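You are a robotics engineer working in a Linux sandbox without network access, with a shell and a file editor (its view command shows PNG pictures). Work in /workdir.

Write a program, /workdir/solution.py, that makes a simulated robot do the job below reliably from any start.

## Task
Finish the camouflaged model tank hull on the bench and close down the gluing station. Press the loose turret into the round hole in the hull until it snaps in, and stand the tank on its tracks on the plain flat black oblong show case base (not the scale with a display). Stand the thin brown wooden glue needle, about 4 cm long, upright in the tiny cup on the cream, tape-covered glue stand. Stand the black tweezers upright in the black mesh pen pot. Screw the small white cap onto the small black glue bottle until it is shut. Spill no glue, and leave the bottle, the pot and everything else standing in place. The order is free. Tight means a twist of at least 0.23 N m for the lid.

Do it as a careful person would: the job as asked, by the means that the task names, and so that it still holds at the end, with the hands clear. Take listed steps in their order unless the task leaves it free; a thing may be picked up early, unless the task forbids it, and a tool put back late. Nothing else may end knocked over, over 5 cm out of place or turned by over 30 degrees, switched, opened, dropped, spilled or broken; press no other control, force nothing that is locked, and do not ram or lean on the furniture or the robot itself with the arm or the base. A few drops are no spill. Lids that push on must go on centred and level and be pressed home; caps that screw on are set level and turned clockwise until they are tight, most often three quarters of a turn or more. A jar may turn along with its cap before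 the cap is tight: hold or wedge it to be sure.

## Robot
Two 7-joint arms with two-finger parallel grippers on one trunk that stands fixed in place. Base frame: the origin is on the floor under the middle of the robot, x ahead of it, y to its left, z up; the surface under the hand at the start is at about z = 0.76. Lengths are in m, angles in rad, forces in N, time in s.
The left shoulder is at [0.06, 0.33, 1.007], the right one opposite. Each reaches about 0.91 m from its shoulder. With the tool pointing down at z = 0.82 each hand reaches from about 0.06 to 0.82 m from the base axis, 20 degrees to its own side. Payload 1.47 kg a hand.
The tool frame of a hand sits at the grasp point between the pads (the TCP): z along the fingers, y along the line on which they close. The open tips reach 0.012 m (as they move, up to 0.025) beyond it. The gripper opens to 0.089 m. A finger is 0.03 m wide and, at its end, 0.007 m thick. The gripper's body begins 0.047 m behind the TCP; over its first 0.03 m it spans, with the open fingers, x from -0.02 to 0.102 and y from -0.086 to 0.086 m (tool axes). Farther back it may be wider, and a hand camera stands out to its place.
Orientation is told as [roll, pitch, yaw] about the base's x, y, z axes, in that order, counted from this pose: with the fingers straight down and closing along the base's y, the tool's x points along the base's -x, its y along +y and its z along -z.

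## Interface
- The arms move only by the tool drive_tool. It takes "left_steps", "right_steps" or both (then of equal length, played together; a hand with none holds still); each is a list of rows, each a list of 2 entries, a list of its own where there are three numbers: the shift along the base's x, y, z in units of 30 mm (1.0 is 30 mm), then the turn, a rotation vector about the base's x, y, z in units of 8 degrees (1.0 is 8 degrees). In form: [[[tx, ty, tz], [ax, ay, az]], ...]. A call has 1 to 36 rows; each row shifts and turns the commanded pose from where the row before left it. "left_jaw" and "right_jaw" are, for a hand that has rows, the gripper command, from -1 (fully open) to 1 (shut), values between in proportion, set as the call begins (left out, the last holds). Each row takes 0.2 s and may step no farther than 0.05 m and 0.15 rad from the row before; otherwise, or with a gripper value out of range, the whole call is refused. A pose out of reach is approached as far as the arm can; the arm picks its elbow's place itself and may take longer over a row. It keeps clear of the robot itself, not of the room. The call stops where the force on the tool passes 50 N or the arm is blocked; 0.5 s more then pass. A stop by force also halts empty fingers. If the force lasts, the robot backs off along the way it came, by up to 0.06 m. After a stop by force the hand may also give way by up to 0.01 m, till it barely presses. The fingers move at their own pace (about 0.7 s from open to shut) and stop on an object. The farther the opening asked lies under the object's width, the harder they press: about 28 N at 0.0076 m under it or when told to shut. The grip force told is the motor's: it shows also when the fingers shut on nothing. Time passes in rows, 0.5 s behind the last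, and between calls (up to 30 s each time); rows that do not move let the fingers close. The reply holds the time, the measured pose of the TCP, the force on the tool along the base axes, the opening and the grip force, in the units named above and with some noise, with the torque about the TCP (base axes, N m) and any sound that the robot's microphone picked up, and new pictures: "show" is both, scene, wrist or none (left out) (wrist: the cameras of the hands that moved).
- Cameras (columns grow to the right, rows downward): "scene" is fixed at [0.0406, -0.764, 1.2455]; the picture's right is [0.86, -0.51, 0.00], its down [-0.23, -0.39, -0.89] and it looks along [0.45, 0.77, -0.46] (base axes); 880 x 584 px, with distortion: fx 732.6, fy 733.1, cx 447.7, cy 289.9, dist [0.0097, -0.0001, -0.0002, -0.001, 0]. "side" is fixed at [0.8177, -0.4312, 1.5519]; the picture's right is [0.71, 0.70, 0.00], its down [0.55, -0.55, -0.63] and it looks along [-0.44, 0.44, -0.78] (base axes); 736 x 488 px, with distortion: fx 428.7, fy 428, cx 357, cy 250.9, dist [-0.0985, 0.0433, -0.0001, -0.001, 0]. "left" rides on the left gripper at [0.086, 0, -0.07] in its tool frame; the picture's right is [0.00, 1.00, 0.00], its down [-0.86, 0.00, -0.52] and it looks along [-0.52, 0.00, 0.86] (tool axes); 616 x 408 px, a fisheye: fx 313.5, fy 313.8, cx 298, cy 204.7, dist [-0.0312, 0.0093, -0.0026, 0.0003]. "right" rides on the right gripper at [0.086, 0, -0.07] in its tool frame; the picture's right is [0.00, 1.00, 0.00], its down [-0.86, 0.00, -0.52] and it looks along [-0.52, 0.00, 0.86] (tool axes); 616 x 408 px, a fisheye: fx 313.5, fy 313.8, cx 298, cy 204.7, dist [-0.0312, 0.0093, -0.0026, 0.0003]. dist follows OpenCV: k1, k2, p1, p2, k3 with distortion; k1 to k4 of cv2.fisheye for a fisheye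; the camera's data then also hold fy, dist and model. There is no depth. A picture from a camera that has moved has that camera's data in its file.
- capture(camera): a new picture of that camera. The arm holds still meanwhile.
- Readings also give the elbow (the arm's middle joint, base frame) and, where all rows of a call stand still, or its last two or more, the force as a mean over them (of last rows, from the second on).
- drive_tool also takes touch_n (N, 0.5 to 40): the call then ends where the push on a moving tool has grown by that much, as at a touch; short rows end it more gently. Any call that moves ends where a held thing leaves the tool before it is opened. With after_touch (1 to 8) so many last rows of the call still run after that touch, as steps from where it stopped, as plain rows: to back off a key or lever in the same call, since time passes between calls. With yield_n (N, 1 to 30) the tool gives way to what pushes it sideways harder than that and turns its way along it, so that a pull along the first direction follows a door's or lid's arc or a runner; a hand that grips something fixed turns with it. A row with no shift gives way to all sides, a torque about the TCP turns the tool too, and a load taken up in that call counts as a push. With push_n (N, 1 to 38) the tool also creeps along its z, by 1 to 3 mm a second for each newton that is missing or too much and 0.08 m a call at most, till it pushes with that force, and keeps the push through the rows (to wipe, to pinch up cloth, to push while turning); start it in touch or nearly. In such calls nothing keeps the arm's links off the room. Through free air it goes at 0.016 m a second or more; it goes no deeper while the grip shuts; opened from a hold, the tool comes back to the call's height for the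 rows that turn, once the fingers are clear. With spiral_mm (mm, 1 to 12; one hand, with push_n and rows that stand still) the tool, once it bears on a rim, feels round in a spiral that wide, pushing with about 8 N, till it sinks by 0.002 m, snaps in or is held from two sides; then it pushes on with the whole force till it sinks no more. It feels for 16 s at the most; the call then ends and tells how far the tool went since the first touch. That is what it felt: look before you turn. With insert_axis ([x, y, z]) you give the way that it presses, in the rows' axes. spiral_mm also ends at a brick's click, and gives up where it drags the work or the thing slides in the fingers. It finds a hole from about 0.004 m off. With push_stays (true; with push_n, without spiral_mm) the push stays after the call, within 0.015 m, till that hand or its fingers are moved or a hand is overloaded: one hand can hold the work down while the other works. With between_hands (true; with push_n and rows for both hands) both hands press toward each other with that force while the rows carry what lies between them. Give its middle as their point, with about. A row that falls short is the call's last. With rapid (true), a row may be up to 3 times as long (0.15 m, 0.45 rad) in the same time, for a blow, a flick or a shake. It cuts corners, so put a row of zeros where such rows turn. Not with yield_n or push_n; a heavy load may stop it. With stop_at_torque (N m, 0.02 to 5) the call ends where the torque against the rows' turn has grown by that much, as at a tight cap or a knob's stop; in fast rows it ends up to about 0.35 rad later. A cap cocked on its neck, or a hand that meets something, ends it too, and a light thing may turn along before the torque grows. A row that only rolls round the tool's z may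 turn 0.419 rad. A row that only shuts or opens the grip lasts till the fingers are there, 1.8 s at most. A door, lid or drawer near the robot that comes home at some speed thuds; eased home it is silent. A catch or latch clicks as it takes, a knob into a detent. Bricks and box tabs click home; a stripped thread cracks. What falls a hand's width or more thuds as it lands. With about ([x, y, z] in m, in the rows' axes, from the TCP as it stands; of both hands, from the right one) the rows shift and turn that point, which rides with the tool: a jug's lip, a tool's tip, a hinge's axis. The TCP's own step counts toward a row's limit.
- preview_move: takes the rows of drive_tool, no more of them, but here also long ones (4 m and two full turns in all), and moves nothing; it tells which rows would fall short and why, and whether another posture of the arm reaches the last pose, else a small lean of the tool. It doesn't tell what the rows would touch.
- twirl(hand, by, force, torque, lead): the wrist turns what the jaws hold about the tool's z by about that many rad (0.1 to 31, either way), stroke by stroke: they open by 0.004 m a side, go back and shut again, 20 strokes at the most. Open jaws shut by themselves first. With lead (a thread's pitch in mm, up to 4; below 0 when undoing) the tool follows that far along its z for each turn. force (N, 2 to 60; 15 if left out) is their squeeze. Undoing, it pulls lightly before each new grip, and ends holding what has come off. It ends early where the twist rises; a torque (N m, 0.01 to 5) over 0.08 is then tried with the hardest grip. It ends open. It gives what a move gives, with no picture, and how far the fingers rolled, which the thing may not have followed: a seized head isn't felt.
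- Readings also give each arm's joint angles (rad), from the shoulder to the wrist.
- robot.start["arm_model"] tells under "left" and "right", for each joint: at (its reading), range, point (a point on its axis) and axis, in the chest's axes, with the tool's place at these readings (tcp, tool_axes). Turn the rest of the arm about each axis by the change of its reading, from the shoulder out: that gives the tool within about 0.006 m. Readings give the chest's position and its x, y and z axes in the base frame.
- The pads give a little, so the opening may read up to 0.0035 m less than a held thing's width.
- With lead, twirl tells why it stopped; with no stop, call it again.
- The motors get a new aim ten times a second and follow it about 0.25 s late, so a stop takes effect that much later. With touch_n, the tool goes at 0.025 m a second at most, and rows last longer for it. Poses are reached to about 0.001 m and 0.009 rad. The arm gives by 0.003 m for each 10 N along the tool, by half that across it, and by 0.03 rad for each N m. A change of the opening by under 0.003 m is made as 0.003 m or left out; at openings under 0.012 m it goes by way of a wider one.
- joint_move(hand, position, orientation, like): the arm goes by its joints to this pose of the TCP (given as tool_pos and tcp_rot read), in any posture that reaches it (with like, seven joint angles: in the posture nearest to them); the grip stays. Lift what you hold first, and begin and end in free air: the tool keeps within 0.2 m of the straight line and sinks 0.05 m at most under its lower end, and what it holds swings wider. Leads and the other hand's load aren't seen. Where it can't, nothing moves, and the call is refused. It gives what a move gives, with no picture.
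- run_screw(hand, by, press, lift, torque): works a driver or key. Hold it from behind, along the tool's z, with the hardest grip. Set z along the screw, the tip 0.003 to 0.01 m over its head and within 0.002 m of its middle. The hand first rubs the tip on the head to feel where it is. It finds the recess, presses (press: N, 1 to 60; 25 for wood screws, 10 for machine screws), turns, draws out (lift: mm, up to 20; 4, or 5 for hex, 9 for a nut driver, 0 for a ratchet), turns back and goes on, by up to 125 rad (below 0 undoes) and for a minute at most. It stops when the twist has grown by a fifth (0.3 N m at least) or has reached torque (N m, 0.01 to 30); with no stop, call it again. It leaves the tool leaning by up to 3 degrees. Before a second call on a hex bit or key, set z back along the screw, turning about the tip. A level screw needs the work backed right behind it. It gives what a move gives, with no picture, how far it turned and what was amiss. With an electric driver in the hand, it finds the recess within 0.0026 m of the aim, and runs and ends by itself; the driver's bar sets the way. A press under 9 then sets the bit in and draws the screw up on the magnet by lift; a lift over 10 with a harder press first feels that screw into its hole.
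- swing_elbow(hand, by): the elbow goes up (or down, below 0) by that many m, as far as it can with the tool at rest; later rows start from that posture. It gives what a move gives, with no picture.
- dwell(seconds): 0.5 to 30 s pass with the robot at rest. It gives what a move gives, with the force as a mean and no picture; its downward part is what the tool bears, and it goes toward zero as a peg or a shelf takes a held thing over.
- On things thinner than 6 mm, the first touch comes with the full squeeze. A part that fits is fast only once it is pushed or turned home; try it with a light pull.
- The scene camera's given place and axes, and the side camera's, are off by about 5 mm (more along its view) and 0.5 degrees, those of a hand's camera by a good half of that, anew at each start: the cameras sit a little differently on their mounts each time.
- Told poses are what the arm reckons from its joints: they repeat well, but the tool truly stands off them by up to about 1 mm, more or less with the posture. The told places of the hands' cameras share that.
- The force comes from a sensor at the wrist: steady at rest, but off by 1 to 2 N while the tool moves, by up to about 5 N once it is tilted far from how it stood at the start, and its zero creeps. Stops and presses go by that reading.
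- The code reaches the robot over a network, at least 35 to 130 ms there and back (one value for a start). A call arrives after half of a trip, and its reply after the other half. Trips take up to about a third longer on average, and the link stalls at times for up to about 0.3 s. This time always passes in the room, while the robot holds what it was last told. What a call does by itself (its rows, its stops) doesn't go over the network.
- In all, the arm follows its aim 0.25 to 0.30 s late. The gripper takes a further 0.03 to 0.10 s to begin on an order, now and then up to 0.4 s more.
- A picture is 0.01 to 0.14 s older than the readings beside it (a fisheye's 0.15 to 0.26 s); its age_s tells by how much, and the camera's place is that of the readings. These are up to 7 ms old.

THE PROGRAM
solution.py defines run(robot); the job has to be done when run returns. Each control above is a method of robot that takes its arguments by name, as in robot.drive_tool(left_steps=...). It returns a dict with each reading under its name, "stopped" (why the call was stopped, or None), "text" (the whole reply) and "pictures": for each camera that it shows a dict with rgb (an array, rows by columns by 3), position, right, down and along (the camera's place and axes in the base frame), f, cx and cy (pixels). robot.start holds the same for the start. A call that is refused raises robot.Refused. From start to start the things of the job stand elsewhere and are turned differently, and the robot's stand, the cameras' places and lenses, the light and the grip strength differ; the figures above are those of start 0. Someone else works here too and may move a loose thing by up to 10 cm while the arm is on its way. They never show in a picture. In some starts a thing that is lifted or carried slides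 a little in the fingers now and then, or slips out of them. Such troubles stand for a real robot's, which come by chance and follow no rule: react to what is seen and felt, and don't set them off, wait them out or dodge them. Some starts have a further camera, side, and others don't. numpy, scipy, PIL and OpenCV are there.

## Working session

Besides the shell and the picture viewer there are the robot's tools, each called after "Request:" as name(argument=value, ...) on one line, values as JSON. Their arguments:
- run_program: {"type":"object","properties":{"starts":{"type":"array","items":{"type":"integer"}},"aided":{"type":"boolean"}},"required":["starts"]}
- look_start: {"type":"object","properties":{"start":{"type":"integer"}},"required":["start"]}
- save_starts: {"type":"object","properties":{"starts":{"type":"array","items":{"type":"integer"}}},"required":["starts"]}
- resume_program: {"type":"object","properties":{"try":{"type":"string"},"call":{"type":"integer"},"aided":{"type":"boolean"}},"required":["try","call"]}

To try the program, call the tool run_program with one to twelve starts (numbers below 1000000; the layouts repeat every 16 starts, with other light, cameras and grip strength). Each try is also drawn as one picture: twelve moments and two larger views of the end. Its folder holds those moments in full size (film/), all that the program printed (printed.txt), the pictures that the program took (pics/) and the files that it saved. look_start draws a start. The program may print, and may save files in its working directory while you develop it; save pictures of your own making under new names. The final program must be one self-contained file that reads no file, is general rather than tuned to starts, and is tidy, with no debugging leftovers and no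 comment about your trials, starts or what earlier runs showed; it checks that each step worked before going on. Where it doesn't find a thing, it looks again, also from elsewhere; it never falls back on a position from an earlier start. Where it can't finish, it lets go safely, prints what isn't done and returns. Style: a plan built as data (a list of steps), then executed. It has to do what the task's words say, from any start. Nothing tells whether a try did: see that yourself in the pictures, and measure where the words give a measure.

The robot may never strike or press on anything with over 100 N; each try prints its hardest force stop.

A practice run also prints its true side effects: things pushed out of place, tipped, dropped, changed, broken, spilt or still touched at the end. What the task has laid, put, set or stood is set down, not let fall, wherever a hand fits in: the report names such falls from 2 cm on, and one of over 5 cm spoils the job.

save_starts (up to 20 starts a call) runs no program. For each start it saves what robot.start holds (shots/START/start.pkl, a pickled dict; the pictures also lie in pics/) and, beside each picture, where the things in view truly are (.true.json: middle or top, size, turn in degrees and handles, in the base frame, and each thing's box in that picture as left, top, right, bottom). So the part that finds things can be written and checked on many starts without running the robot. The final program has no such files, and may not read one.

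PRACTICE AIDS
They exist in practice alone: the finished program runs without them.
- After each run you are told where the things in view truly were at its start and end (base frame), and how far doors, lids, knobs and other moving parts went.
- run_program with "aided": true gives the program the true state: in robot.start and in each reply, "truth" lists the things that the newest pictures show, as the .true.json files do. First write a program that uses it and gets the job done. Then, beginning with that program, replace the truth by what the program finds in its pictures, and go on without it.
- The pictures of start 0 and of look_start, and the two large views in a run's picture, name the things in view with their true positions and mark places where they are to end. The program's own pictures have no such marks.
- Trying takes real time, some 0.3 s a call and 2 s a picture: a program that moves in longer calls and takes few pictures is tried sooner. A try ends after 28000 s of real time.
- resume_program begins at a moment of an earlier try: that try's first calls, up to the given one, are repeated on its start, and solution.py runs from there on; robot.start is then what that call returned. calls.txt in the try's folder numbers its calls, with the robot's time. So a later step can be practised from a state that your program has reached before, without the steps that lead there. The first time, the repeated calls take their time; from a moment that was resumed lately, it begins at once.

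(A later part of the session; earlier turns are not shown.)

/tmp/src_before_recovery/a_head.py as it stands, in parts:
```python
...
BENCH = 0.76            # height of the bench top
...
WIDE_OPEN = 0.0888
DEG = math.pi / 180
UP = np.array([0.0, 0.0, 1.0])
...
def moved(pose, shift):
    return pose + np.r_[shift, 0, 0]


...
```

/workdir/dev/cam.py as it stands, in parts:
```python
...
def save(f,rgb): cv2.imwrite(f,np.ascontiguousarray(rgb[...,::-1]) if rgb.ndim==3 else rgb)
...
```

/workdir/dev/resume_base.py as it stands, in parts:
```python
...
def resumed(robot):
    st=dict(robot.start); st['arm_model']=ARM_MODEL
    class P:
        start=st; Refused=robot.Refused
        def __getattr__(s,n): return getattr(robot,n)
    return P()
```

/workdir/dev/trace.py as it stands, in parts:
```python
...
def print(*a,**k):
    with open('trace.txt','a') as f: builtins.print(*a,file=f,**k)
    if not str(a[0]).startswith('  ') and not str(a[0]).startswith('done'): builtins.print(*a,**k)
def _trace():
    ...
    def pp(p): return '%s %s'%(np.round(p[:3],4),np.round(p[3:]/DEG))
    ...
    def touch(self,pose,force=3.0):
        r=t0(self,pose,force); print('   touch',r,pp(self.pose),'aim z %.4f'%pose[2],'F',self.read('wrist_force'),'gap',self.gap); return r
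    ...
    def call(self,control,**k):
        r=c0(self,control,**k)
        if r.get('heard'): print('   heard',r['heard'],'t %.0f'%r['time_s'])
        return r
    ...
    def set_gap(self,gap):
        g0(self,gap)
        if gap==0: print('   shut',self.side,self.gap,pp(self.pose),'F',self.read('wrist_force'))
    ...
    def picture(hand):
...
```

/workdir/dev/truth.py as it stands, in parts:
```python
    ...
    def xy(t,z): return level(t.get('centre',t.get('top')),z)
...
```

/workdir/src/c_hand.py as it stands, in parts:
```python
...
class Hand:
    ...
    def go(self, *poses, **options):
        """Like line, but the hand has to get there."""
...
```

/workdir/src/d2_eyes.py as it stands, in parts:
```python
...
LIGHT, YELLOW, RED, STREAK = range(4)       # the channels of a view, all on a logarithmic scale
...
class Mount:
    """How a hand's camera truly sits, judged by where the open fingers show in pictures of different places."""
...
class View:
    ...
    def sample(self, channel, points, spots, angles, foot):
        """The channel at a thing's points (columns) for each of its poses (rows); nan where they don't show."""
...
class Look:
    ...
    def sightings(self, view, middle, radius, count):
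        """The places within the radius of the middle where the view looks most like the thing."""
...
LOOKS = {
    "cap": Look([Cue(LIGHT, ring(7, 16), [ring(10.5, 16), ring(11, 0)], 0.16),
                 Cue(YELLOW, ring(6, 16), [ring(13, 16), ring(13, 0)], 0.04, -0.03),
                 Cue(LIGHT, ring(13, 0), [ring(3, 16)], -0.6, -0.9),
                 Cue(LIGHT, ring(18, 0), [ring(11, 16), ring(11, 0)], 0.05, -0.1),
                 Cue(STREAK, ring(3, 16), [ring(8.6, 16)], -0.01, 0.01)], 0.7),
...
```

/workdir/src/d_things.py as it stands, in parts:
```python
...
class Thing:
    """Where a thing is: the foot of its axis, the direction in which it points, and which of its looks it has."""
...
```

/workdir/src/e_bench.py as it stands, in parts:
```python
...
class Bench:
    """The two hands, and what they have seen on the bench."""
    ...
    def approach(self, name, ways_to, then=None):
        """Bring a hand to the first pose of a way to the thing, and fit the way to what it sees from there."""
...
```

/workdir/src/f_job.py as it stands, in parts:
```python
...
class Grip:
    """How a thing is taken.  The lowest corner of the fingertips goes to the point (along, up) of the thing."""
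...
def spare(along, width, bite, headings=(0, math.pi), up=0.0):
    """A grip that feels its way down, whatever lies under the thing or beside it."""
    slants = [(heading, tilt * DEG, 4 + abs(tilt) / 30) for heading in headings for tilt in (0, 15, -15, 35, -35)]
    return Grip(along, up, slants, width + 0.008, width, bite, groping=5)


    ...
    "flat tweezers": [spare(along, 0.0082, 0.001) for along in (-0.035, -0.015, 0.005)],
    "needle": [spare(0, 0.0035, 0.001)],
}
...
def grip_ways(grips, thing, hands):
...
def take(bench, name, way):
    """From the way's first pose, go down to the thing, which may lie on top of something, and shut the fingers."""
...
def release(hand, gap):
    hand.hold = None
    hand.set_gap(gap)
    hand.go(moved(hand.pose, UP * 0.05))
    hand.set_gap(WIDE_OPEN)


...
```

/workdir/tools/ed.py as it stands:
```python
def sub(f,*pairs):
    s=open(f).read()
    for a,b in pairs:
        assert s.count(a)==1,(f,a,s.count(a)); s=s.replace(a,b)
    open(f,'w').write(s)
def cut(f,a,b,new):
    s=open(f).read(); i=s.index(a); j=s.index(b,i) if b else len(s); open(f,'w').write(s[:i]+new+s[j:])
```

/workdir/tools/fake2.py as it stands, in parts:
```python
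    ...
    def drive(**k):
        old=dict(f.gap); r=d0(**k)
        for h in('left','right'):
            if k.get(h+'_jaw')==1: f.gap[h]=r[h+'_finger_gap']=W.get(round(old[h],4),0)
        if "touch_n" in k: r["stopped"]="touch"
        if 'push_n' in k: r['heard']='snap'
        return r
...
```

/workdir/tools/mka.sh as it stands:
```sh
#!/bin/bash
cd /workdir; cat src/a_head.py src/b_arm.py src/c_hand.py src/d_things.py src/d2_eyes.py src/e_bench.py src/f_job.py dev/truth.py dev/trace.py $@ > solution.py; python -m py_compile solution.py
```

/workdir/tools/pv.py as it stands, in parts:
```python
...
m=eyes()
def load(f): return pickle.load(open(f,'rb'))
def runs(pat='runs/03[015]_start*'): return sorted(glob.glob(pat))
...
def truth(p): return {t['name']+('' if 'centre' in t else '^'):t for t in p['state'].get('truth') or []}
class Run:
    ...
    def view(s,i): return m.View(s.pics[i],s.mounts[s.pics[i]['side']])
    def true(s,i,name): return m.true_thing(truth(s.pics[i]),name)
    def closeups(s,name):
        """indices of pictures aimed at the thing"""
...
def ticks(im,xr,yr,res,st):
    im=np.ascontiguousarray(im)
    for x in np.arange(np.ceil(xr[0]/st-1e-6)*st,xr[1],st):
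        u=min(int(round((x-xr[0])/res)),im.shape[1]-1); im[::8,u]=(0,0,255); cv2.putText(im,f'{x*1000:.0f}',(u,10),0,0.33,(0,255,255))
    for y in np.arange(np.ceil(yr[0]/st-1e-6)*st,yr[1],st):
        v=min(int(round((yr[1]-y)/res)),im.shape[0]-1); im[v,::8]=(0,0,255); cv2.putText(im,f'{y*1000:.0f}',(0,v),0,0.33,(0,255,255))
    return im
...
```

View /workdir/view/show.png

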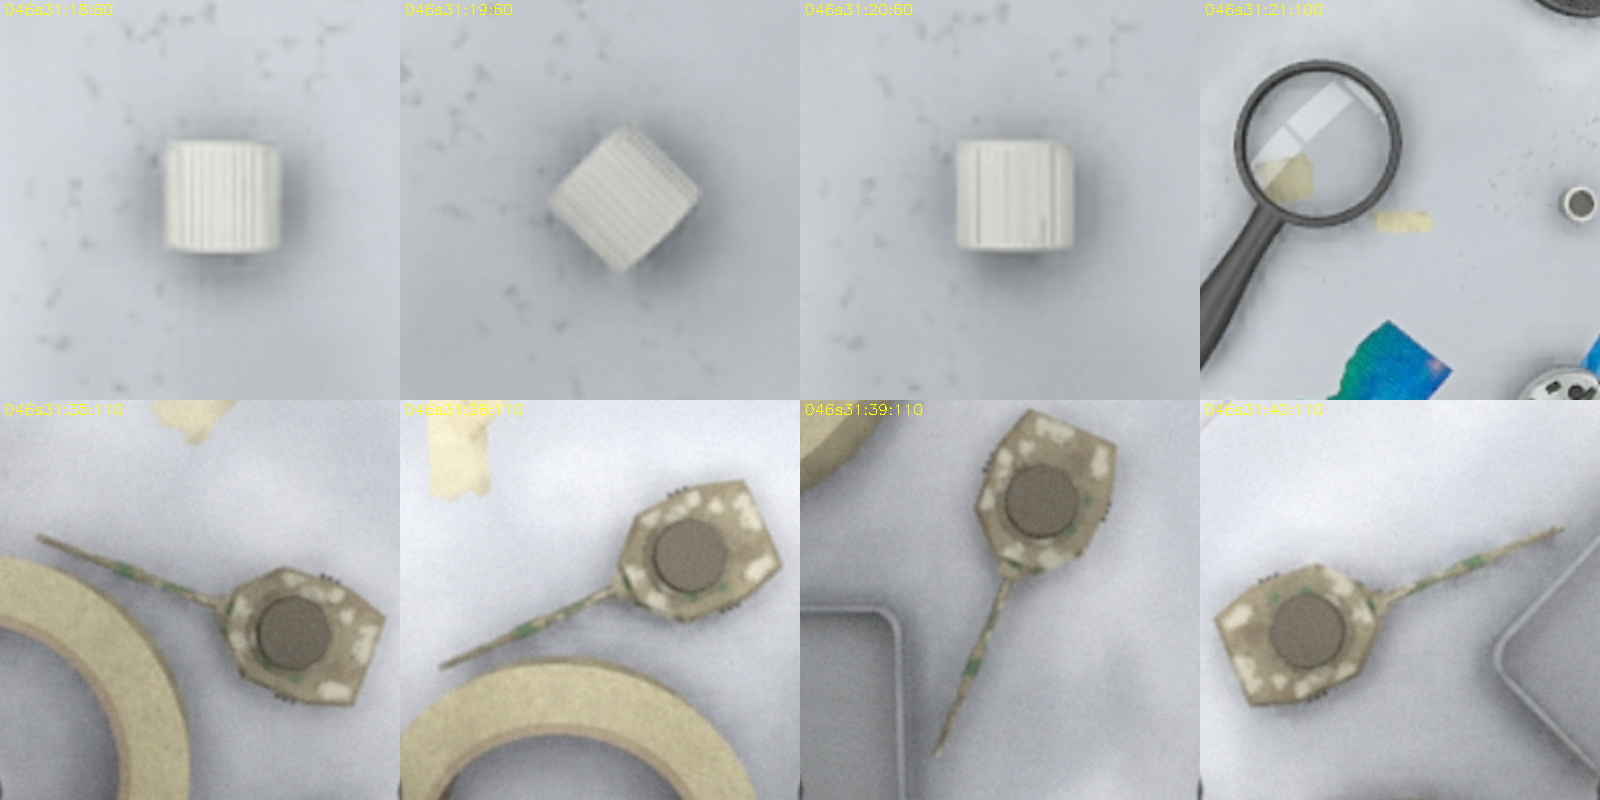

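```bash
cd /workdir && python - <<'EOF'
import sys; sys.path.insert(0,'tools')
from ed import *
sub('dev/trace.py',('''        if r.get('heard'):''','''        if r.get('stopped') and 'touch' not in r['stopped']: print('   STOPPED',control,r['stopped'],pp(self.pose),'t %.0f'%r['time_s'])
        if r.get('heard'):'''))
EOF
cat > /tmp/x.py <<'EOF'

def run(robot):
    bench=Bench(resumed(robot)); hand=bench.hands[0]; bench.views=[1]
    hand.drive(np.zeros((1,6)))
    hand.go(moved(hand.pose,UP*0.1))
    pics=[hand.picture()]
    for d in([0.05,0.1,0],[0.1,-0.15,0],[-0.15,0.05,0]): hand.go(moved(hand.pose,d)); pics.append(hand.picture())
    bench.mounts[hand]=Mount(pics)
    bench.things['needle']=Thing(np.array([0.261,0.125,BENCH]),0,'needle')
    bench.things['case']=Thing(np.array([0.28,0.229,BENCH]),0,'case'); bench.things['hull']=Thing(np.array([0.4226,0.086,BENCH]),-169*DEG,'hull'); bench.things['cup']=Thing(np.array([0.333,-0.041,BENCH]),0,'cup')
    for turned,tilt,bite,gap in[(math.pi,0,0.001,0.0135),(math.pi,0,0.003,0.0135),(math.pi,15,0.001,0.0135),(math.pi,15,0.003,0.0115),(math.pi,-15,0.002,0.0115),(0,35,0.001,0.0135),(0,35,0.003,0.0115),(0,25,0.002,0.0115)]:
        g={'needle':[Grip(0,0,[(turned,tilt*DEG,0)],gap,0.0035,bite,groping=5)]}
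        try:
            way=bench.approach('needle',lambda t:grip_ways(g,t,[hand]))
            th=bench.things['needle']; take(bench,'needle',way); p=hand.pose
            hand.go(moved(p,UP*0.015)); builtins.print('OK',turned,tilt,bite,gap,hand.gap)
            hand.touch(moved(p,-UP*0.003),2); bench.things['needle']=th; release(hand,gap)
        except Setback as e:
            builtins.print('FAIL',turned,tilt,bite,gap,e); hand.hold=None; bench.things['needle']=th; hand.go(moved(hand.pose,UP*0.04)); hand.set_gap(WIDE_OPEN)
EOF
tools/mka.sh dev/resume_base.py /tmp/x.py
```

```text
(no output)
```

Request:
resume_program(try="runs/046_start31", call=141, aided=true)

```text
start 31: the program ran to its end; ended at 402 s after 120 calls; force stops 0; side effects: none; picture: runs/047_start31/film.png
truly, at the start (base frame, m): model tank hull middle [0.426, 0.087, 0.771], turned -79.0 degrees; case top [0.28, 0.229, 0.772], turned 91.0 degrees; glue needle middle [0.273, 0.125, 0.762], turned -90.0 degrees; glue cup top [0.331, -0.041, 0.779], turned -90.0 degrees; black tweezers middle [0.278, -0.301, 0.764], turned -85.0 degrees; pen pot top [0.552, -0.252, 0.764], turned 14.0 degrees; lens glue bottle middle [0.396, -0.309, 0.796], turned -72.0 degrees; curing box power switch middle [0.495, -0.365, 0.866], turned to 8.0 degrees (shut 8.0, open -8.0); curing box start button middle [0.495, -0.49, 0.867], slid to -0.0 (shut 0.0, open 0.004); pen pot middle [0.552, -0.252, 0.809], turned 14.0 degrees; curing box middle [0.55, -0.43, 0.812], turned -90.0 degrees; lid middle [0.48, -0.22, 0.768], turned -90.0 degrees; curing box drawer middle [0.499, -0.43, 0.782], slid to 0.0 (shut 0.0, open 0.15); used foil sheet middle [0.36, -0.212, 0.76], its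 own corners [[0.309, -0.193, 0.76], [0.323, -0.251, 0.76], [0.41, -0.231, 0.76], [0.397, -0.172, 0.76]], 100% lying open; model stowage box middle [0.405, 0.03, 0.761], turned 20.0 degrees; foil snippet middle [0.416, 0.008, 0.76], its own corners [[0.408, 0.017, 0.76], [0.406, 0.001, 0.76], [0.424, -0.001, 0.76], [0.426, 0.015, 0.76]], 100% lying open
truly, at the end (base frame, m): model tank hull middle [0.426, 0.087, 0.771], turned -79.0 degrees; case top [0.28, 0.229, 0.772], turned 91.0 degrees; glue needle middle [0.277, 0.114, 0.762], turned -86.0 degrees; glue cup top [0.331, -0.041, 0.779], turned -90.0 degrees; black tweezers middle [0.278, -0.301, 0.764], turned -85.0 degrees; pen pot top [0.552, -0.252, 0.764], turned 14.0 degrees; lens glue bottle middle [0.396, -0.309, 0.796], turned -72.0 degrees; show case middle [0.28, 0.229, 0.766], turned 91.0 degrees; taped glue stand middle [0.327, -0.039, 0.779], turned -97.0 degrees; model stowage box middle [0.405, 0.03, 0.761], turned 20.0 degrees; rolled tape scrap middle [0.362, -0.034, 0.762], turned 7.0 degrees; model road wheel middle [0.376, -0.027, 0.762], turned -69.0 degrees; foil snippet middle [0.416, 0.008, 0.76], its own corners [[0.408, 0.017, 0.76], [0.406, 0.001, 0.76], [0.424, -0.001, 0.76], [0.426, 0.015, 0.76]], 100% lying open; foil snippet middle [0.415, -0.012, 0.76], its own corners [[0.405, -0.008, 0.76], [0.407, -0.02, 0.76], [0.425, -0.016, 0.76], [0.423, -0.004, 0.76]], 100% lying open; model hatch middle [0.374, -0.061, 0.765], turned 7.0 degrees; model stowage box middle [0.365, -0.069, 0.766], turned -61.0 degrees
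truly, parts that move: curing box power switch turns from 8 (shut) to -8 (open) degrees: 8 at the start, 8 to 8 on the way, 8 at the end; curing box start button slides from 0 (shut) to 4 (open) mm: -0 at the start, -0 to -0 on the way, -0 at the end; curing box drawer slides from 0 (shut) to 150 (open) mm: 0 at the start, 0 to 0 on the way, 0 at the end; zero button slides from 0 (shut) to 4 (open) mm: -0 at the start, -0 to -0 on the way, -0 at the end; count button slides from 0 (shut) to 5 (open) mm: -0 at the start, -0 to -0 on the way, -0 at the end; black tweezers leaf turns from 0 (shut) to 2 (open) degrees: -0 at the start, -0 to -0 on the way, -0 at the end; fume fan switch turns from 8 (shut) to -8 (open) degrees: 8 at the start, 8 to 8 on the way, 8 at the end; fan rotor turns from 0 (shut) to 360 (open) degrees: 0 at the start, 0 to 0 on the way, 0 at the end
FAIL 3.141592653589793 0 0.001 0.0135 the needle slipped out of the fingers
OK 3.141592653589793 0 0.003 0.0135 0.0031
OK 3.141592653589793 15 0.001 0.0135 0.0031
OK 3.141592653589793 15 0.003 0.0115 0.0031
FAIL 3.141592653589793 -15 0.002 0.0115 the needle slipped out of the fingers
OK 0 35 0.001 0.0135 0.0035
OK 0 35 0.003 0.0115 0.0035
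OK 0 25 0.002 0.0115 0.0035
```

```bash
cd /workdir && grep -v reach runs/047_start31/trace.txt | cut -c1-150
```

```text
   located [4] needle 0.96 [0.2609 0.1253] -0 err [-0.9  0.3] -0.1
   STOPPED drive_tool stopped in row 10 (left hand): the force on the tool changed by as much as was asked; the commanded pose now lies on the row's l
   touch True [0.2618 0.1239 0.7856] [180.   0.] aim z 0.7812 F [0.7 0.  0.2] gap 0.0137
   shut left 0.0031 [0.2618 0.1245 0.7849] [180.   0.] F [ 1.2 -0.5  2.8]
   STOPPED drive_tool stopped in row 1 (left hand): the held thing left the tool; the commanded pose is now the measured one [0.2619 0.125  0.7994] [1
      [5 t=265] glue needle: [0.273, 0.125, 0.762] -90.0 -> [0.274, 0.117, 0.762] -86.0 tilt 90
   located [5] needle 0.98 [0.2622 0.1166] 5 err [-0.5  0.4] 0.8
   located [6] needle 0.92 [0.2624 0.1166] 4 err [-0.4  0.4] 0.3
   STOPPED drive_tool stopped in row 10 (left hand): the force on the tool changed by as much as was asked; the commanded pose now lies on the row's l
   touch True [0.2633 0.1162 0.7853] [-176.    0.] aim z 0.7812 F [ 0.1 -0.1  0.8] gap 0.0137
   shut left 0.0035 [0.2636 0.1155 0.7846] [-176.    0.] F [-0.4  0.7  7. ]
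   STOPPED drive_tool stopped in row 5 (left hand): the force on the tool changed by as much as was asked; the commanded pose now lies on the row's li
   touch True [0.2636 0.1159 0.7848] [-176.    0.] aim z 0.7816 F [0.5 0.6 1.3] gap 0.0031
   located [7] needle 0.90 [0.2617 0.116 ] 4 err [-1.1  0.8] -0.4
   STOPPED drive_tool stopped in row 10 (left hand): the force on the tool changed by as much as was asked; the commanded pose now lies on the row's l
   touch True [0.2535 0.1162 0.7883] [-177.   15.] aim z 0.7842 F [0.4 0.8 1.5] gap 0.0137
   shut left 0.0031 [0.2537 0.1159 0.7878] [-177.   15.] F [-0.1  0.1  3.6]
   STOPPED drive_tool stopped in row 5 (left hand): the force on the tool changed by as much as was asked; the commanded pose now lies on the row's li
   touch True [0.2541 0.1158 0.7879] [-177.   15.] aim z 0.7848 F [0.3 0.3 1.2] gap 0.0031
   located [8] needle 0.94 [0.2618 0.1159] 3 err [-1.   0.5] -0.1
   STOPPED drive_tool stopped in row 10 (left hand): the force on the tool changed by as much as was asked; the commanded pose now lies on the row's l
   touch True [0.2538 0.1153 0.7884] [-177.   15.] aim z 0.7842 F [0.2 0.3 0.7] gap 0.0117
   shut left 0.0031 [0.2547 0.1144 0.7877] [-177.   15.] F [ 1.8 -0.5  6.8]
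   STOPPED drive_tool stopped in row 5 (left hand): the force on the tool changed by as much as was asked; the commanded pose now lies on the row's li
   touch True [0.2545 0.1148 0.7879] [-177.   15.] aim z 0.7847 F [0.8 0.3 1.3] gap 0.0031
   located [9] needle 0.91 [0.2616 0.1154] 4 err [-1.2  0.2] 0.3
   STOPPED drive_tool stopped in row 10 (left hand): the force on the tool changed by as much as was asked; the commanded pose now lies on the row's l
   touch True [0.2689 0.1156 0.7881] [-176.  -14.] aim z 0.7842 F [0.3 0.2 0.4] gap 0.0117
   shut left 0.0031 [0.2694 0.1145 0.7881] [-176.  -15.] F [-0.2  1.4  7.1]
   STOPPED drive_tool stopped in row 1 (left hand): the held thing left the tool; the commanded pose is now the measured one [0.2693 0.1143 0.8024] [-
      [10 t=350] glue needle: [0.274, 0.117, 0.762] -86.0 -> [0.277, 0.115, 0.762] -86.0 tilt 90
   located [10] needle 0.97 [0.2662 0.1136] 3 err [ 0.4 -0.6] -0.6
   STOPPED drive_tool stopped in row 10 (left hand): the force on the tool changed by as much as was asked; the commanded pose now lies on the row's l
   touch True [0.2651 0.114  0.7894] [ 4. 35.] aim z 0.7851 F [0.4 0.5 1.6] gap 0.0133
   shut left 0.0035 [0.2646 0.1138 0.7889] [ 4. 35.] F [ 0.7 -0.3  3.5]
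   STOPPED drive_tool stopped in row 5 (left hand): the force on the tool changed by as much as was asked; the commanded pose now lies on the row's li
   touch True [0.2643 0.1141 0.7889] [ 4. 35.] aim z 0.7859 F [0.1 0.5 1.1] gap 0.0035
   located [11] needle 0.99 [0.266 0.114] 4 err [ 0.2 -0.2] 0.4
   STOPPED drive_tool stopped in row 10 (left hand): the force on the tool changed by as much as was asked; the commanded pose now lies on the row's l
   touch True [0.2638 0.1146 0.7894] [ 4. 35.] aim z 0.7851 F [ 0.5 -0.1  1.4] gap 0.0117
   shut left 0.0035 [0.2636 0.1133 0.7891] [ 4. 35.] F [-1.   0.5  8.6]
   STOPPED drive_tool stopped in row 5 (left hand): the force on the tool changed by as much as was asked; the commanded pose now lies on the row's li
   touch True [0.2638 0.113  0.7889] [ 5. 35.] aim z 0.7861 F [0.2 0.2 0.8] gap 0.0035
   located [12] needle 0.92 [0.2663 0.114 ] 4 err [0.5 0.8] -0.3
   STOPPED drive_tool stopped in row 10 (left hand): the force on the tool changed by as much as was asked; the commanded pose now lies on the row's l
   touch True [0.2683 0.1137 0.7891] [ 4. 25.] aim z 0.7851 F [0.5 1.1 1.6] gap 0.0109
   shut left 0.0035 [0.2681 0.1133 0.7887] [ 4. 25.] F [1. 1. 6.]
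   STOPPED drive_tool stopped in row 5 (left hand): the force on the tool changed by as much as was asked; the commanded pose now lies on the row's li
   touch True [0.2681 0.1137 0.7887] [ 4. 25.] aim z 0.7857 F [0.5 0.3 0.7] gap 0.0035
```

```bash
cd /workdir && python - <<'EOF'
import sys; sys.path.insert(0,'tools')
from ed import *
sub('src/f_job.py',('''    slants = [(heading, tilt * DEG, 4 + abs(tilt) / 30) for heading in headings for tilt in (0, 15, -15, 35, -35)]''',
'''    slants = [(heading, tilt * DEG, 4) for heading in headings for tilt in (25, -25, 38, -38)]'''),
('''"needle": [spare(0, 0.0035, 0.001)]''','''"needle": [spare(0, 0.0035, 0.002)]'''))
sub('dev/trace.py',("'touch' not in r['stopped']","'as was asked' not in r['stopped']"))
EOF
cat > tools/chan.py <<'EOF'
"""chan.py z half run:idx:x:y:angle ... : LIGHT/YELLOW/STREAK of a view in a thing's axes"""
from pv import *
z,h=float(sys.argv[1])/1e3,float(sys.argv[2])/1e3; R={}; cols=[]
for a in sys.argv[3:]:
    r,i,*xy=a.split(':'); R.setdefault(r,None); R[r]=R[r] or Run('runs/'+r.replace('s','_start')); v=R[r].view(int(i))
    c=complex(float(xy[0]),float(xy[1])) if xy[0] else v.spot; ang=float(xy[2])*m.DEG
    res=2*h/300; y,x=np.meshgrid(np.arange(h,-h,-res)[:300],np.arange(-h,h,res)[:300],indexing='ij'); P=np.stack([x,y,0*x+z],-1).reshape(300,300,3); col=[]
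    for ch,span in((0,0.5),(1,0.25),(3,0.08)):
        im=np.array([v.sample(ch,row,np.array([c]),np.array([ang]),m.BENCH)[0] for row in P]); mid=np.nanmedian(im) if ch!=3 else span/2
        g=np.nan_to_num((im-mid)/span*128+128).clip(0,255).astype(np.uint8); col.append(ticks(np.dstack([g]*3),(-h,h),(-h,h),res,0.005 if h<0.025 else 0.01))
        if ch<2 and os.environ.get('PROF'): print(a,ch,'along',np.round(im[150,150::10]-im[150,150],2),'\n   across',np.round(im[150::10,150]-im[150,150],2))
    cols.append(np.vstack(col))
cv2.imwrite('view/chan.png',np.hstack(cols))
EOF
python - <<'EOF'
import sys; sys.path.insert(0,'/workdir/tools')
from pv import *
for r,idx,n in(('044_start19',[14],'lid'),('044_start20',[18,19],'lid'),('044_start20',[24,25,26,27],'black tweezers'),('044_start19',[35,36],'model turret'),('044_start24',[35,36],'model turret')):
    for i in idx:
        p=load(glob.glob('runs/%s/%03d_*.pkl'%(r,i))[0]); t=truth(p).get(n); print(r,i,np.round(p['position'],3),t and {k:t[k] for k in('centre','yaw','tilt','foot_top_z')})
EOF
PROF=1 python tools/chan.py 12 15 046s31:18:0.468:-0.149:-90 046s31:19:0.468:-0.149:-90 046s31:20:0.468:-0.149:-90 044s19:14:::0 044s20:19:::0
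```

```text
044_start19 14 [ 0.505 -0.156  0.94 ] {'centre': [0.505, -0.157, 0.769], 'yaw': -24.0, 'tilt': 90, 'foot_top_z': [0.757, 0.781]}
044_start20 18 [ 0.544 -0.178  1.08 ] {'centre': [0.543, -0.209, 0.768], 'yaw': -90.0, 'tilt': 180, 'foot_top_z': [0.76, 0.776]}
044_start20 19 [ 0.544 -0.21   0.95 ] {'centre': [0.543, -0.209, 0.768], 'yaw': -90.0, 'tilt': 180, 'foot_top_z': [0.76, 0.776]}
044_start20 24 [ 0.359 -0.222  0.93 ] {'centre': [0.359, -0.222, 0.766], 'yaw': 169.0, 'tilt': 91, 'foot_top_z': [0.761, 0.77]}
044_start20 25 [ 0.373 -0.224  0.93 ] {'centre': [0.359, -0.222, 0.766], 'yaw': 169.0, 'tilt': 91, 'foot_top_z': [0.761, 0.77]}
044_start20 26 [ 0.638 -0.195  0.974] {'centre': [0.359, -0.222, 0.766], 'yaw': 169.0, 'tilt': 91, 'foot_top_z': [0.761, 0.77]}
044_start20 27 [ 0.372 -0.226  0.93 ] {'centre': [0.359, -0.222, 0.766], 'yaw': 169.0, 'tilt': 91, 'foot_top_z': [0.761, 0.77]}
044_start19 35 [0.382 0.133 1.08 ] {'centre': [0.4, 0.122, 0.799], 'yaw': 82.0, 'tilt': 19, 'foot_top_z': [0.774, 0.825]}
044_start19 36 [0.401 0.122 0.93 ] {'centre': [0.4, 0.122, 0.799], 'yaw': 82.0, 'tilt': 19, 'foot_top_z': [0.774, 0.825]}
044_start24 35 [0.449 0.116 1.08 ] {'centre': [0.41, 0.12, 0.785], 'yaw': -122.0, 'tilt': 0, 'foot_top_z': [0.777, 0.794]}
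044_start24 36 [0.41  0.118 0.93 ] {'centre': [0.41, 0.12, 0.785], 'yaw': -122.0, 'tilt': 0, 'foot_top_z': [0.777, 0.794]}
046s31:18:0.468:-0.149:-90 0 along [ 0.   -0.    0.01  0.01  0.   -0.   -0.    0.01 -0.08 -0.26 -0.25 -0.21 -0.17 -0.13 -0.11] 
   across [ 0.   -0.04 -0.03 -0.05 -0.07 -0.07 -0.15 -0.2  -0.4  -0.49 -0.44 -0.4  -0.32 -0.25 -0.22]
046s31:18:0.468:-0.149:-90 1 along [ 0.    0.    0.   -0.    0.    0.   -0.   -0.   -0.02 -0.07 -0.09 -0.09 -0.09 -0.09 -0.09] 
   across [ 0.    0.    0.    0.    0.   -0.   -0.   -0.01 -0.05 -0.09 -0.09 -0.09 -0.1  -0.09 -0.09]
046s31:19:0.468:-0.149:-90 0 along [ 0.   -0.    0.    0.    0.01  0.01  0.02  0.02 -0.1  -0.29 -0.26 -0.24 -0.22 -0.18 -0.14] 
   across [ 0.   -0.   -0.01 -0.02 -0.04 -0.09 -0.15 -0.21 -0.32 -0.32 -0.28 -0.23 -0.18 -0.15 -0.13]
046s31:19:0.468:-0.149:-90 1 along [ 0.    0.    0.    0.    0.   -0.    0.   -0.   -0.03 -0.09 -0.1  -0.09 -0.09 -0.09 -0.08] 
   across [ 0.    0.    0.   -0.   -0.   -0.01 -0.02 -0.03 -0.07 -0.09 -0.1  -0.09 -0.09 -0.08 -0.08]
046s31:20:0.468:-0.149:-90 0 along [ 0.   -0.   -0.   -0.    0.    0.    0.01  0.02 -0.11 -0.24 -0.19 -0.16 -0.12 -0.08 -0.07] 
   across [ 0.    0.01  0.01  0.   -0.06 -0.06 -0.08 -0.18 -0.37 -0.36 -0.34 -0.29 -0.23 -0.19 -0.17]
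046s31:20:0.468:-0.149:-90 1 along [ 0.    0.    0.    0.    0.    0.    0.    0.   -0.03 -0.08 -0.09 -0.09 -0.08 -0.09 -0.09] 
   across [ 0.   -0.   -0.   -0.    0.    0.   -0.   -0.02 -0.07 -0.1  -0.1  -0.09 -0.09 -0.08 -0.08]
044s19:14:::0 0 along [ 0.    0.02  0.    0.01  0.03 -0.01 -0.03 -0.09 -0.24 -0.3  -0.27 -0.24 -0.2  -0.16 -0.12] 
   across [ 0.   -0.    0.    0.01 -0.11 -0.43 -0.51 -0.44 -0.39 -0.32 -0.28 -0.26 -0.25 -0.22 -0.2 ]
044s19:14:::0 1 along [ 0.    0.    0.    0.    0.    0.    0.   -0.01 -0.05 -0.08 -0.08 -0.08 -0.09 -0.08 -0.09] 
   across [ 0.    0.    0.   -0.   -0.01 -0.04 -0.08 -0.09 -0.09 -0.09 -0.09 -0.08 -0.09 -0.09 -0.08]
044s20:19:::0 0 along [ 0.   -0.02 -0.06 -0.12 -0.17 -0.24 -0.15  0.44  0.79  0.74  0.6   0.6   0.62  0.65  0.68] 
   across [ 0.    0.   -0.03 -0.04 -0.05 -0.06  0.26  0.69  0.71  0.49  0.48  0.52  0.54  0.55  0.59]
044s20:19:::0 1 along [ 0.    0.01  0.01  0.02  0.   -0.    0.02  0.   -0.01 -0.03 -0.07 -0.09 -0.09 -0.09 -0.09] 
   across [ 0.    0.    0.01 -0.   -0.   -0.    0.01  0.   -0.02 -0.06 -0.09 -0.09 -0.09 -0.09 -0.08]
```

View /workdir/view/chan.png

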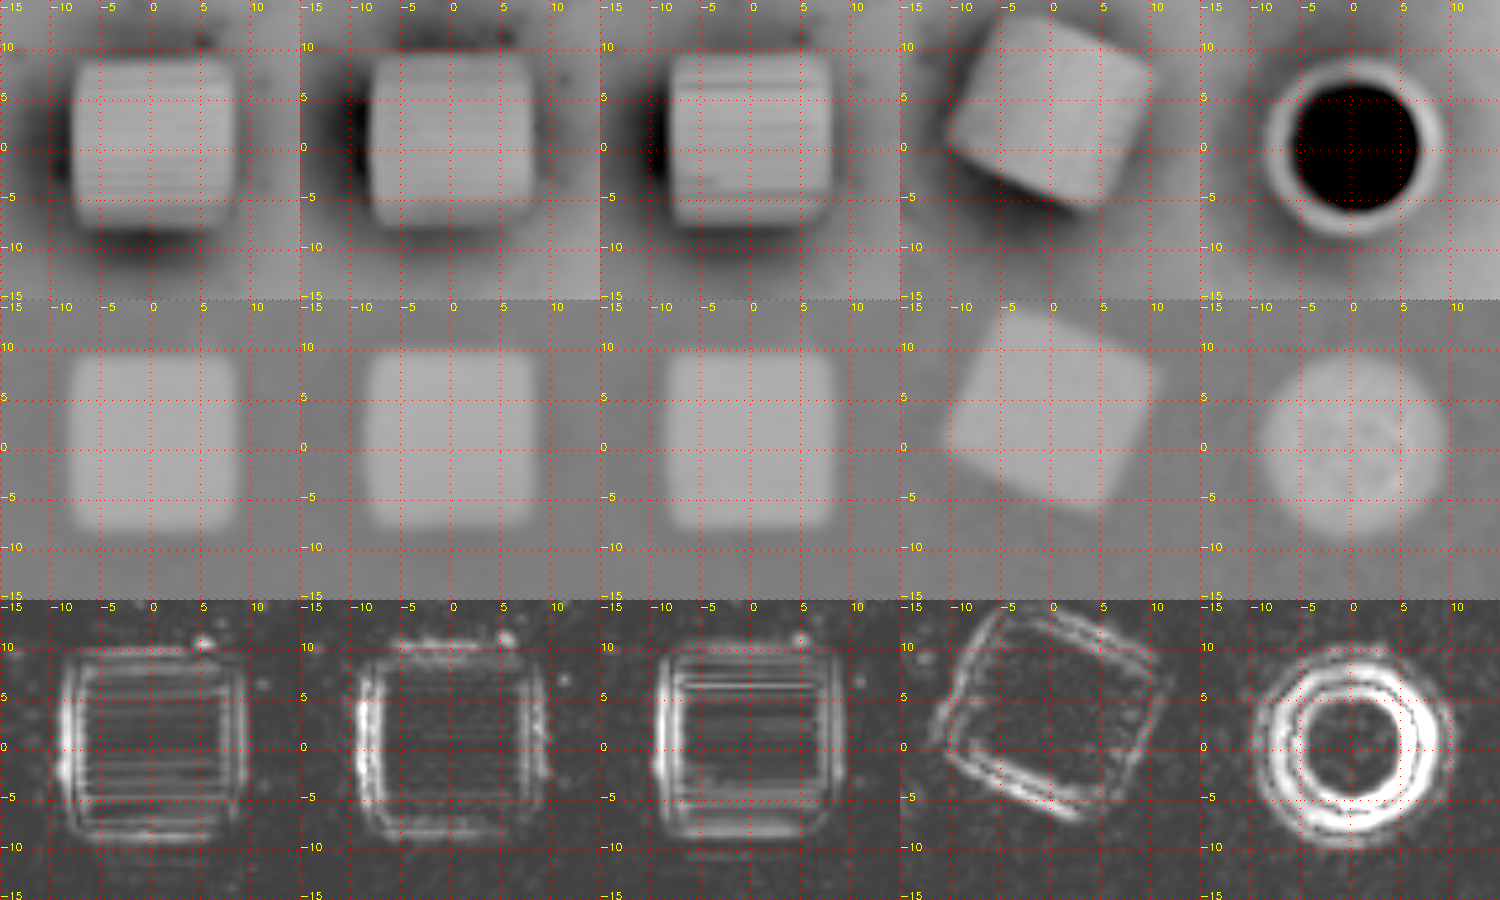

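```bash
cd /workdir && python - <<'EOF'
import sys; sys.path.insert(0,'/workdir/tools')
from pv import *
import subprocess
def ax(c,a,k=0.026): return '%.4f:%.4f:%.1f'%(c[0]-k*np.cos(np.radians(a)),c[1]-k*np.sin(np.radians(a)),a)
args=['046s31:35:'+ax((0.669,0.375),114),'046s31:39:'+ax((0.681,0.303),247),'046s31:32:'+ax((0.691,0.305),-89),'044s24:36:'+ax((0.41,0.12),-212),'044s19:36:'+ax((0.4,0.122),-8,0.024)]
print(args); subprocess.run(['python','tools/chan.py','22','32']+args)
EOF
```

```text
['046s31:35:0.6796:0.3512:114.0', '046s31:39:0.6912:0.3269:247.0', '046s31:32:0.6905:0.3310:-89.0', '044s24:36:0.4320:0.1062:-212.0', '044s19:36:0.3762:0.1253:-8.0']
```

View /workdir/view/chan.png

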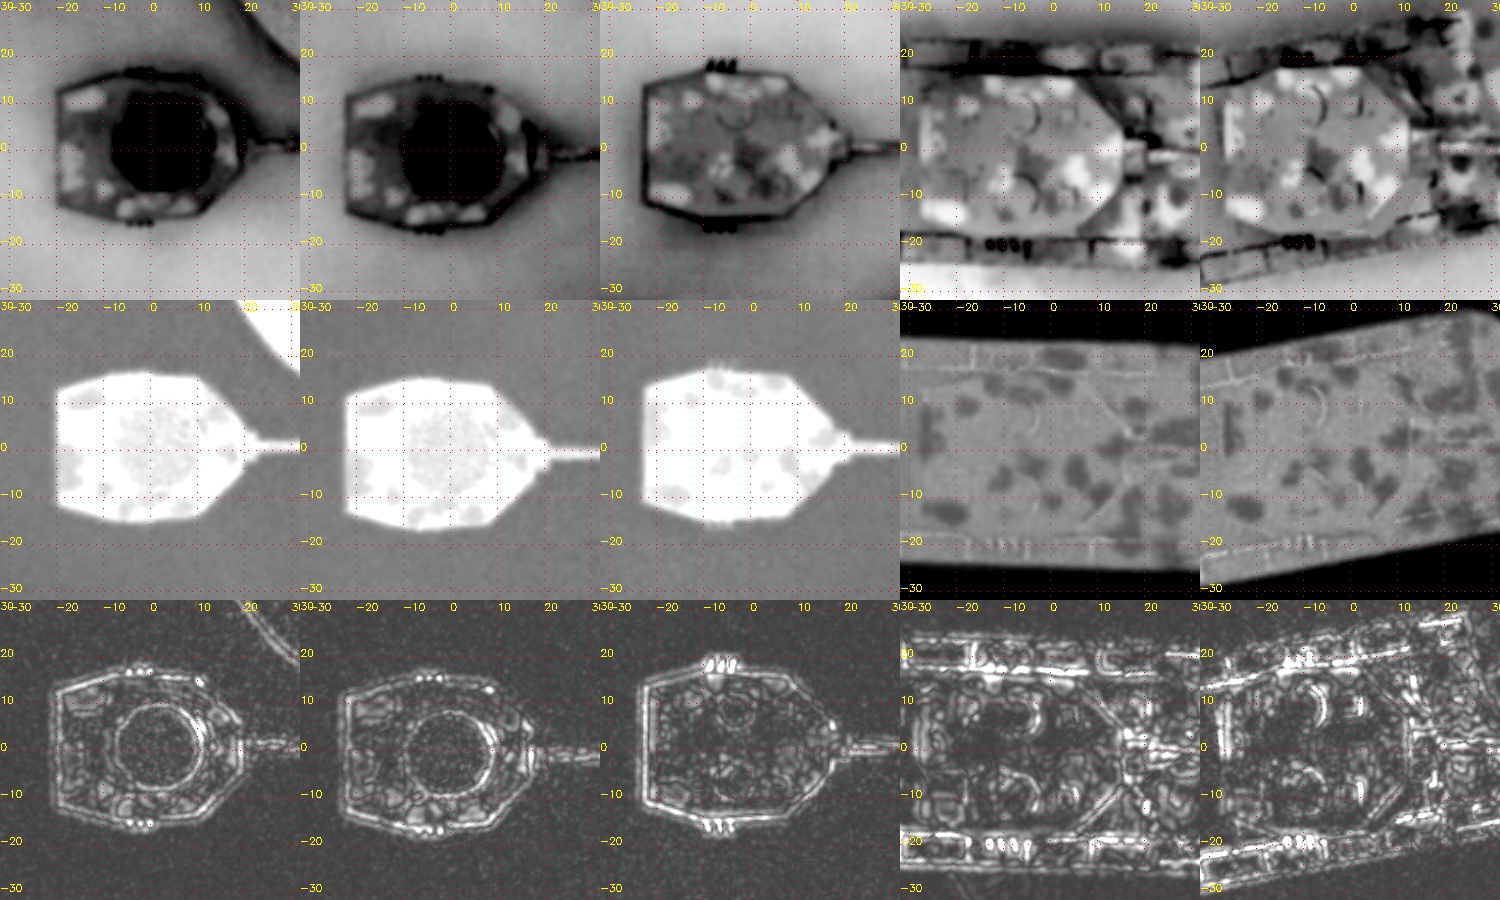

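```bash
cd /workdir && cat > /tmp/avg.py <<'EOF'
import sys; sys.path.insert(0,'/workdir/tools')
from pv import *
h=0.03; res=0.0001*1.25; N=480
y,x=np.meshgrid(np.arange(h,-h,-res)[:N],np.arange(-h,h,res)[:N],indexing='ij'); A=[];B=[]
for path in runs('runs/03[57]_start*'):
    r=Run(path)
    for i in r.closeups('turret')[:1]:
        t=r.true(i,'turret'); v=r.view(i); S=m.LOOKS['turret'].sightings(v,t.spot,0.01,1)
        if S and S[0].score>0.8:
            P=np.stack([x,y,0*x+0.0165],-1); im=np.array([v.sample(0,row,np.array([S[0].spot]),np.array([S[0].angle]),t.place[2])[0] for row in P]); A.append(im-np.median(im[170:310,100:330]))
    for i in r.closeups('tank')[:1]:
        T=truth(r.pics[i]); t=r.true(i,'turret'); k=r.true(i,'tank'); v=r.view(i)
        if not t: continue
        S=m.LOOKS['tank'].sightings(v,k.spot,0.01,1)
        if S and np.cos(t.angle-k.angle)>0.9:
            P=np.stack([x,y,0*x+0.0165],-1); im=np.array([v.sample(0,row,np.array([S[0].spot]),np.array([t.angle]),t.place[2])[0] for row in P]); B.append(im-np.median(im[170:310,100:330]))
print(len(A),len(B)); out=[]
for L in(A,B):
    a=np.nanmean(L,0); g=(a/0.45*128+128).clip(0,255).astype(np.uint8); out.append(ticks(np.dstack([cv2.resize(g,(720,720))]*3),(-h,h),(-h,h),2*h/720,0.005))
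cv2.imwrite('view/avg.png',np.hstack(out)); np.save('/tmp/avg.npy',np.array([np.nanmean(A,0),np.nanmean(B,0)]))
EOF
export OMP_NUM_THREADS=1; python /tmp/avg.py; python tools/chan.py 5 75 044s20:24:0.359:-0.222:169 044s20:25:0.359:-0.222:169
```

```text
20 15
```

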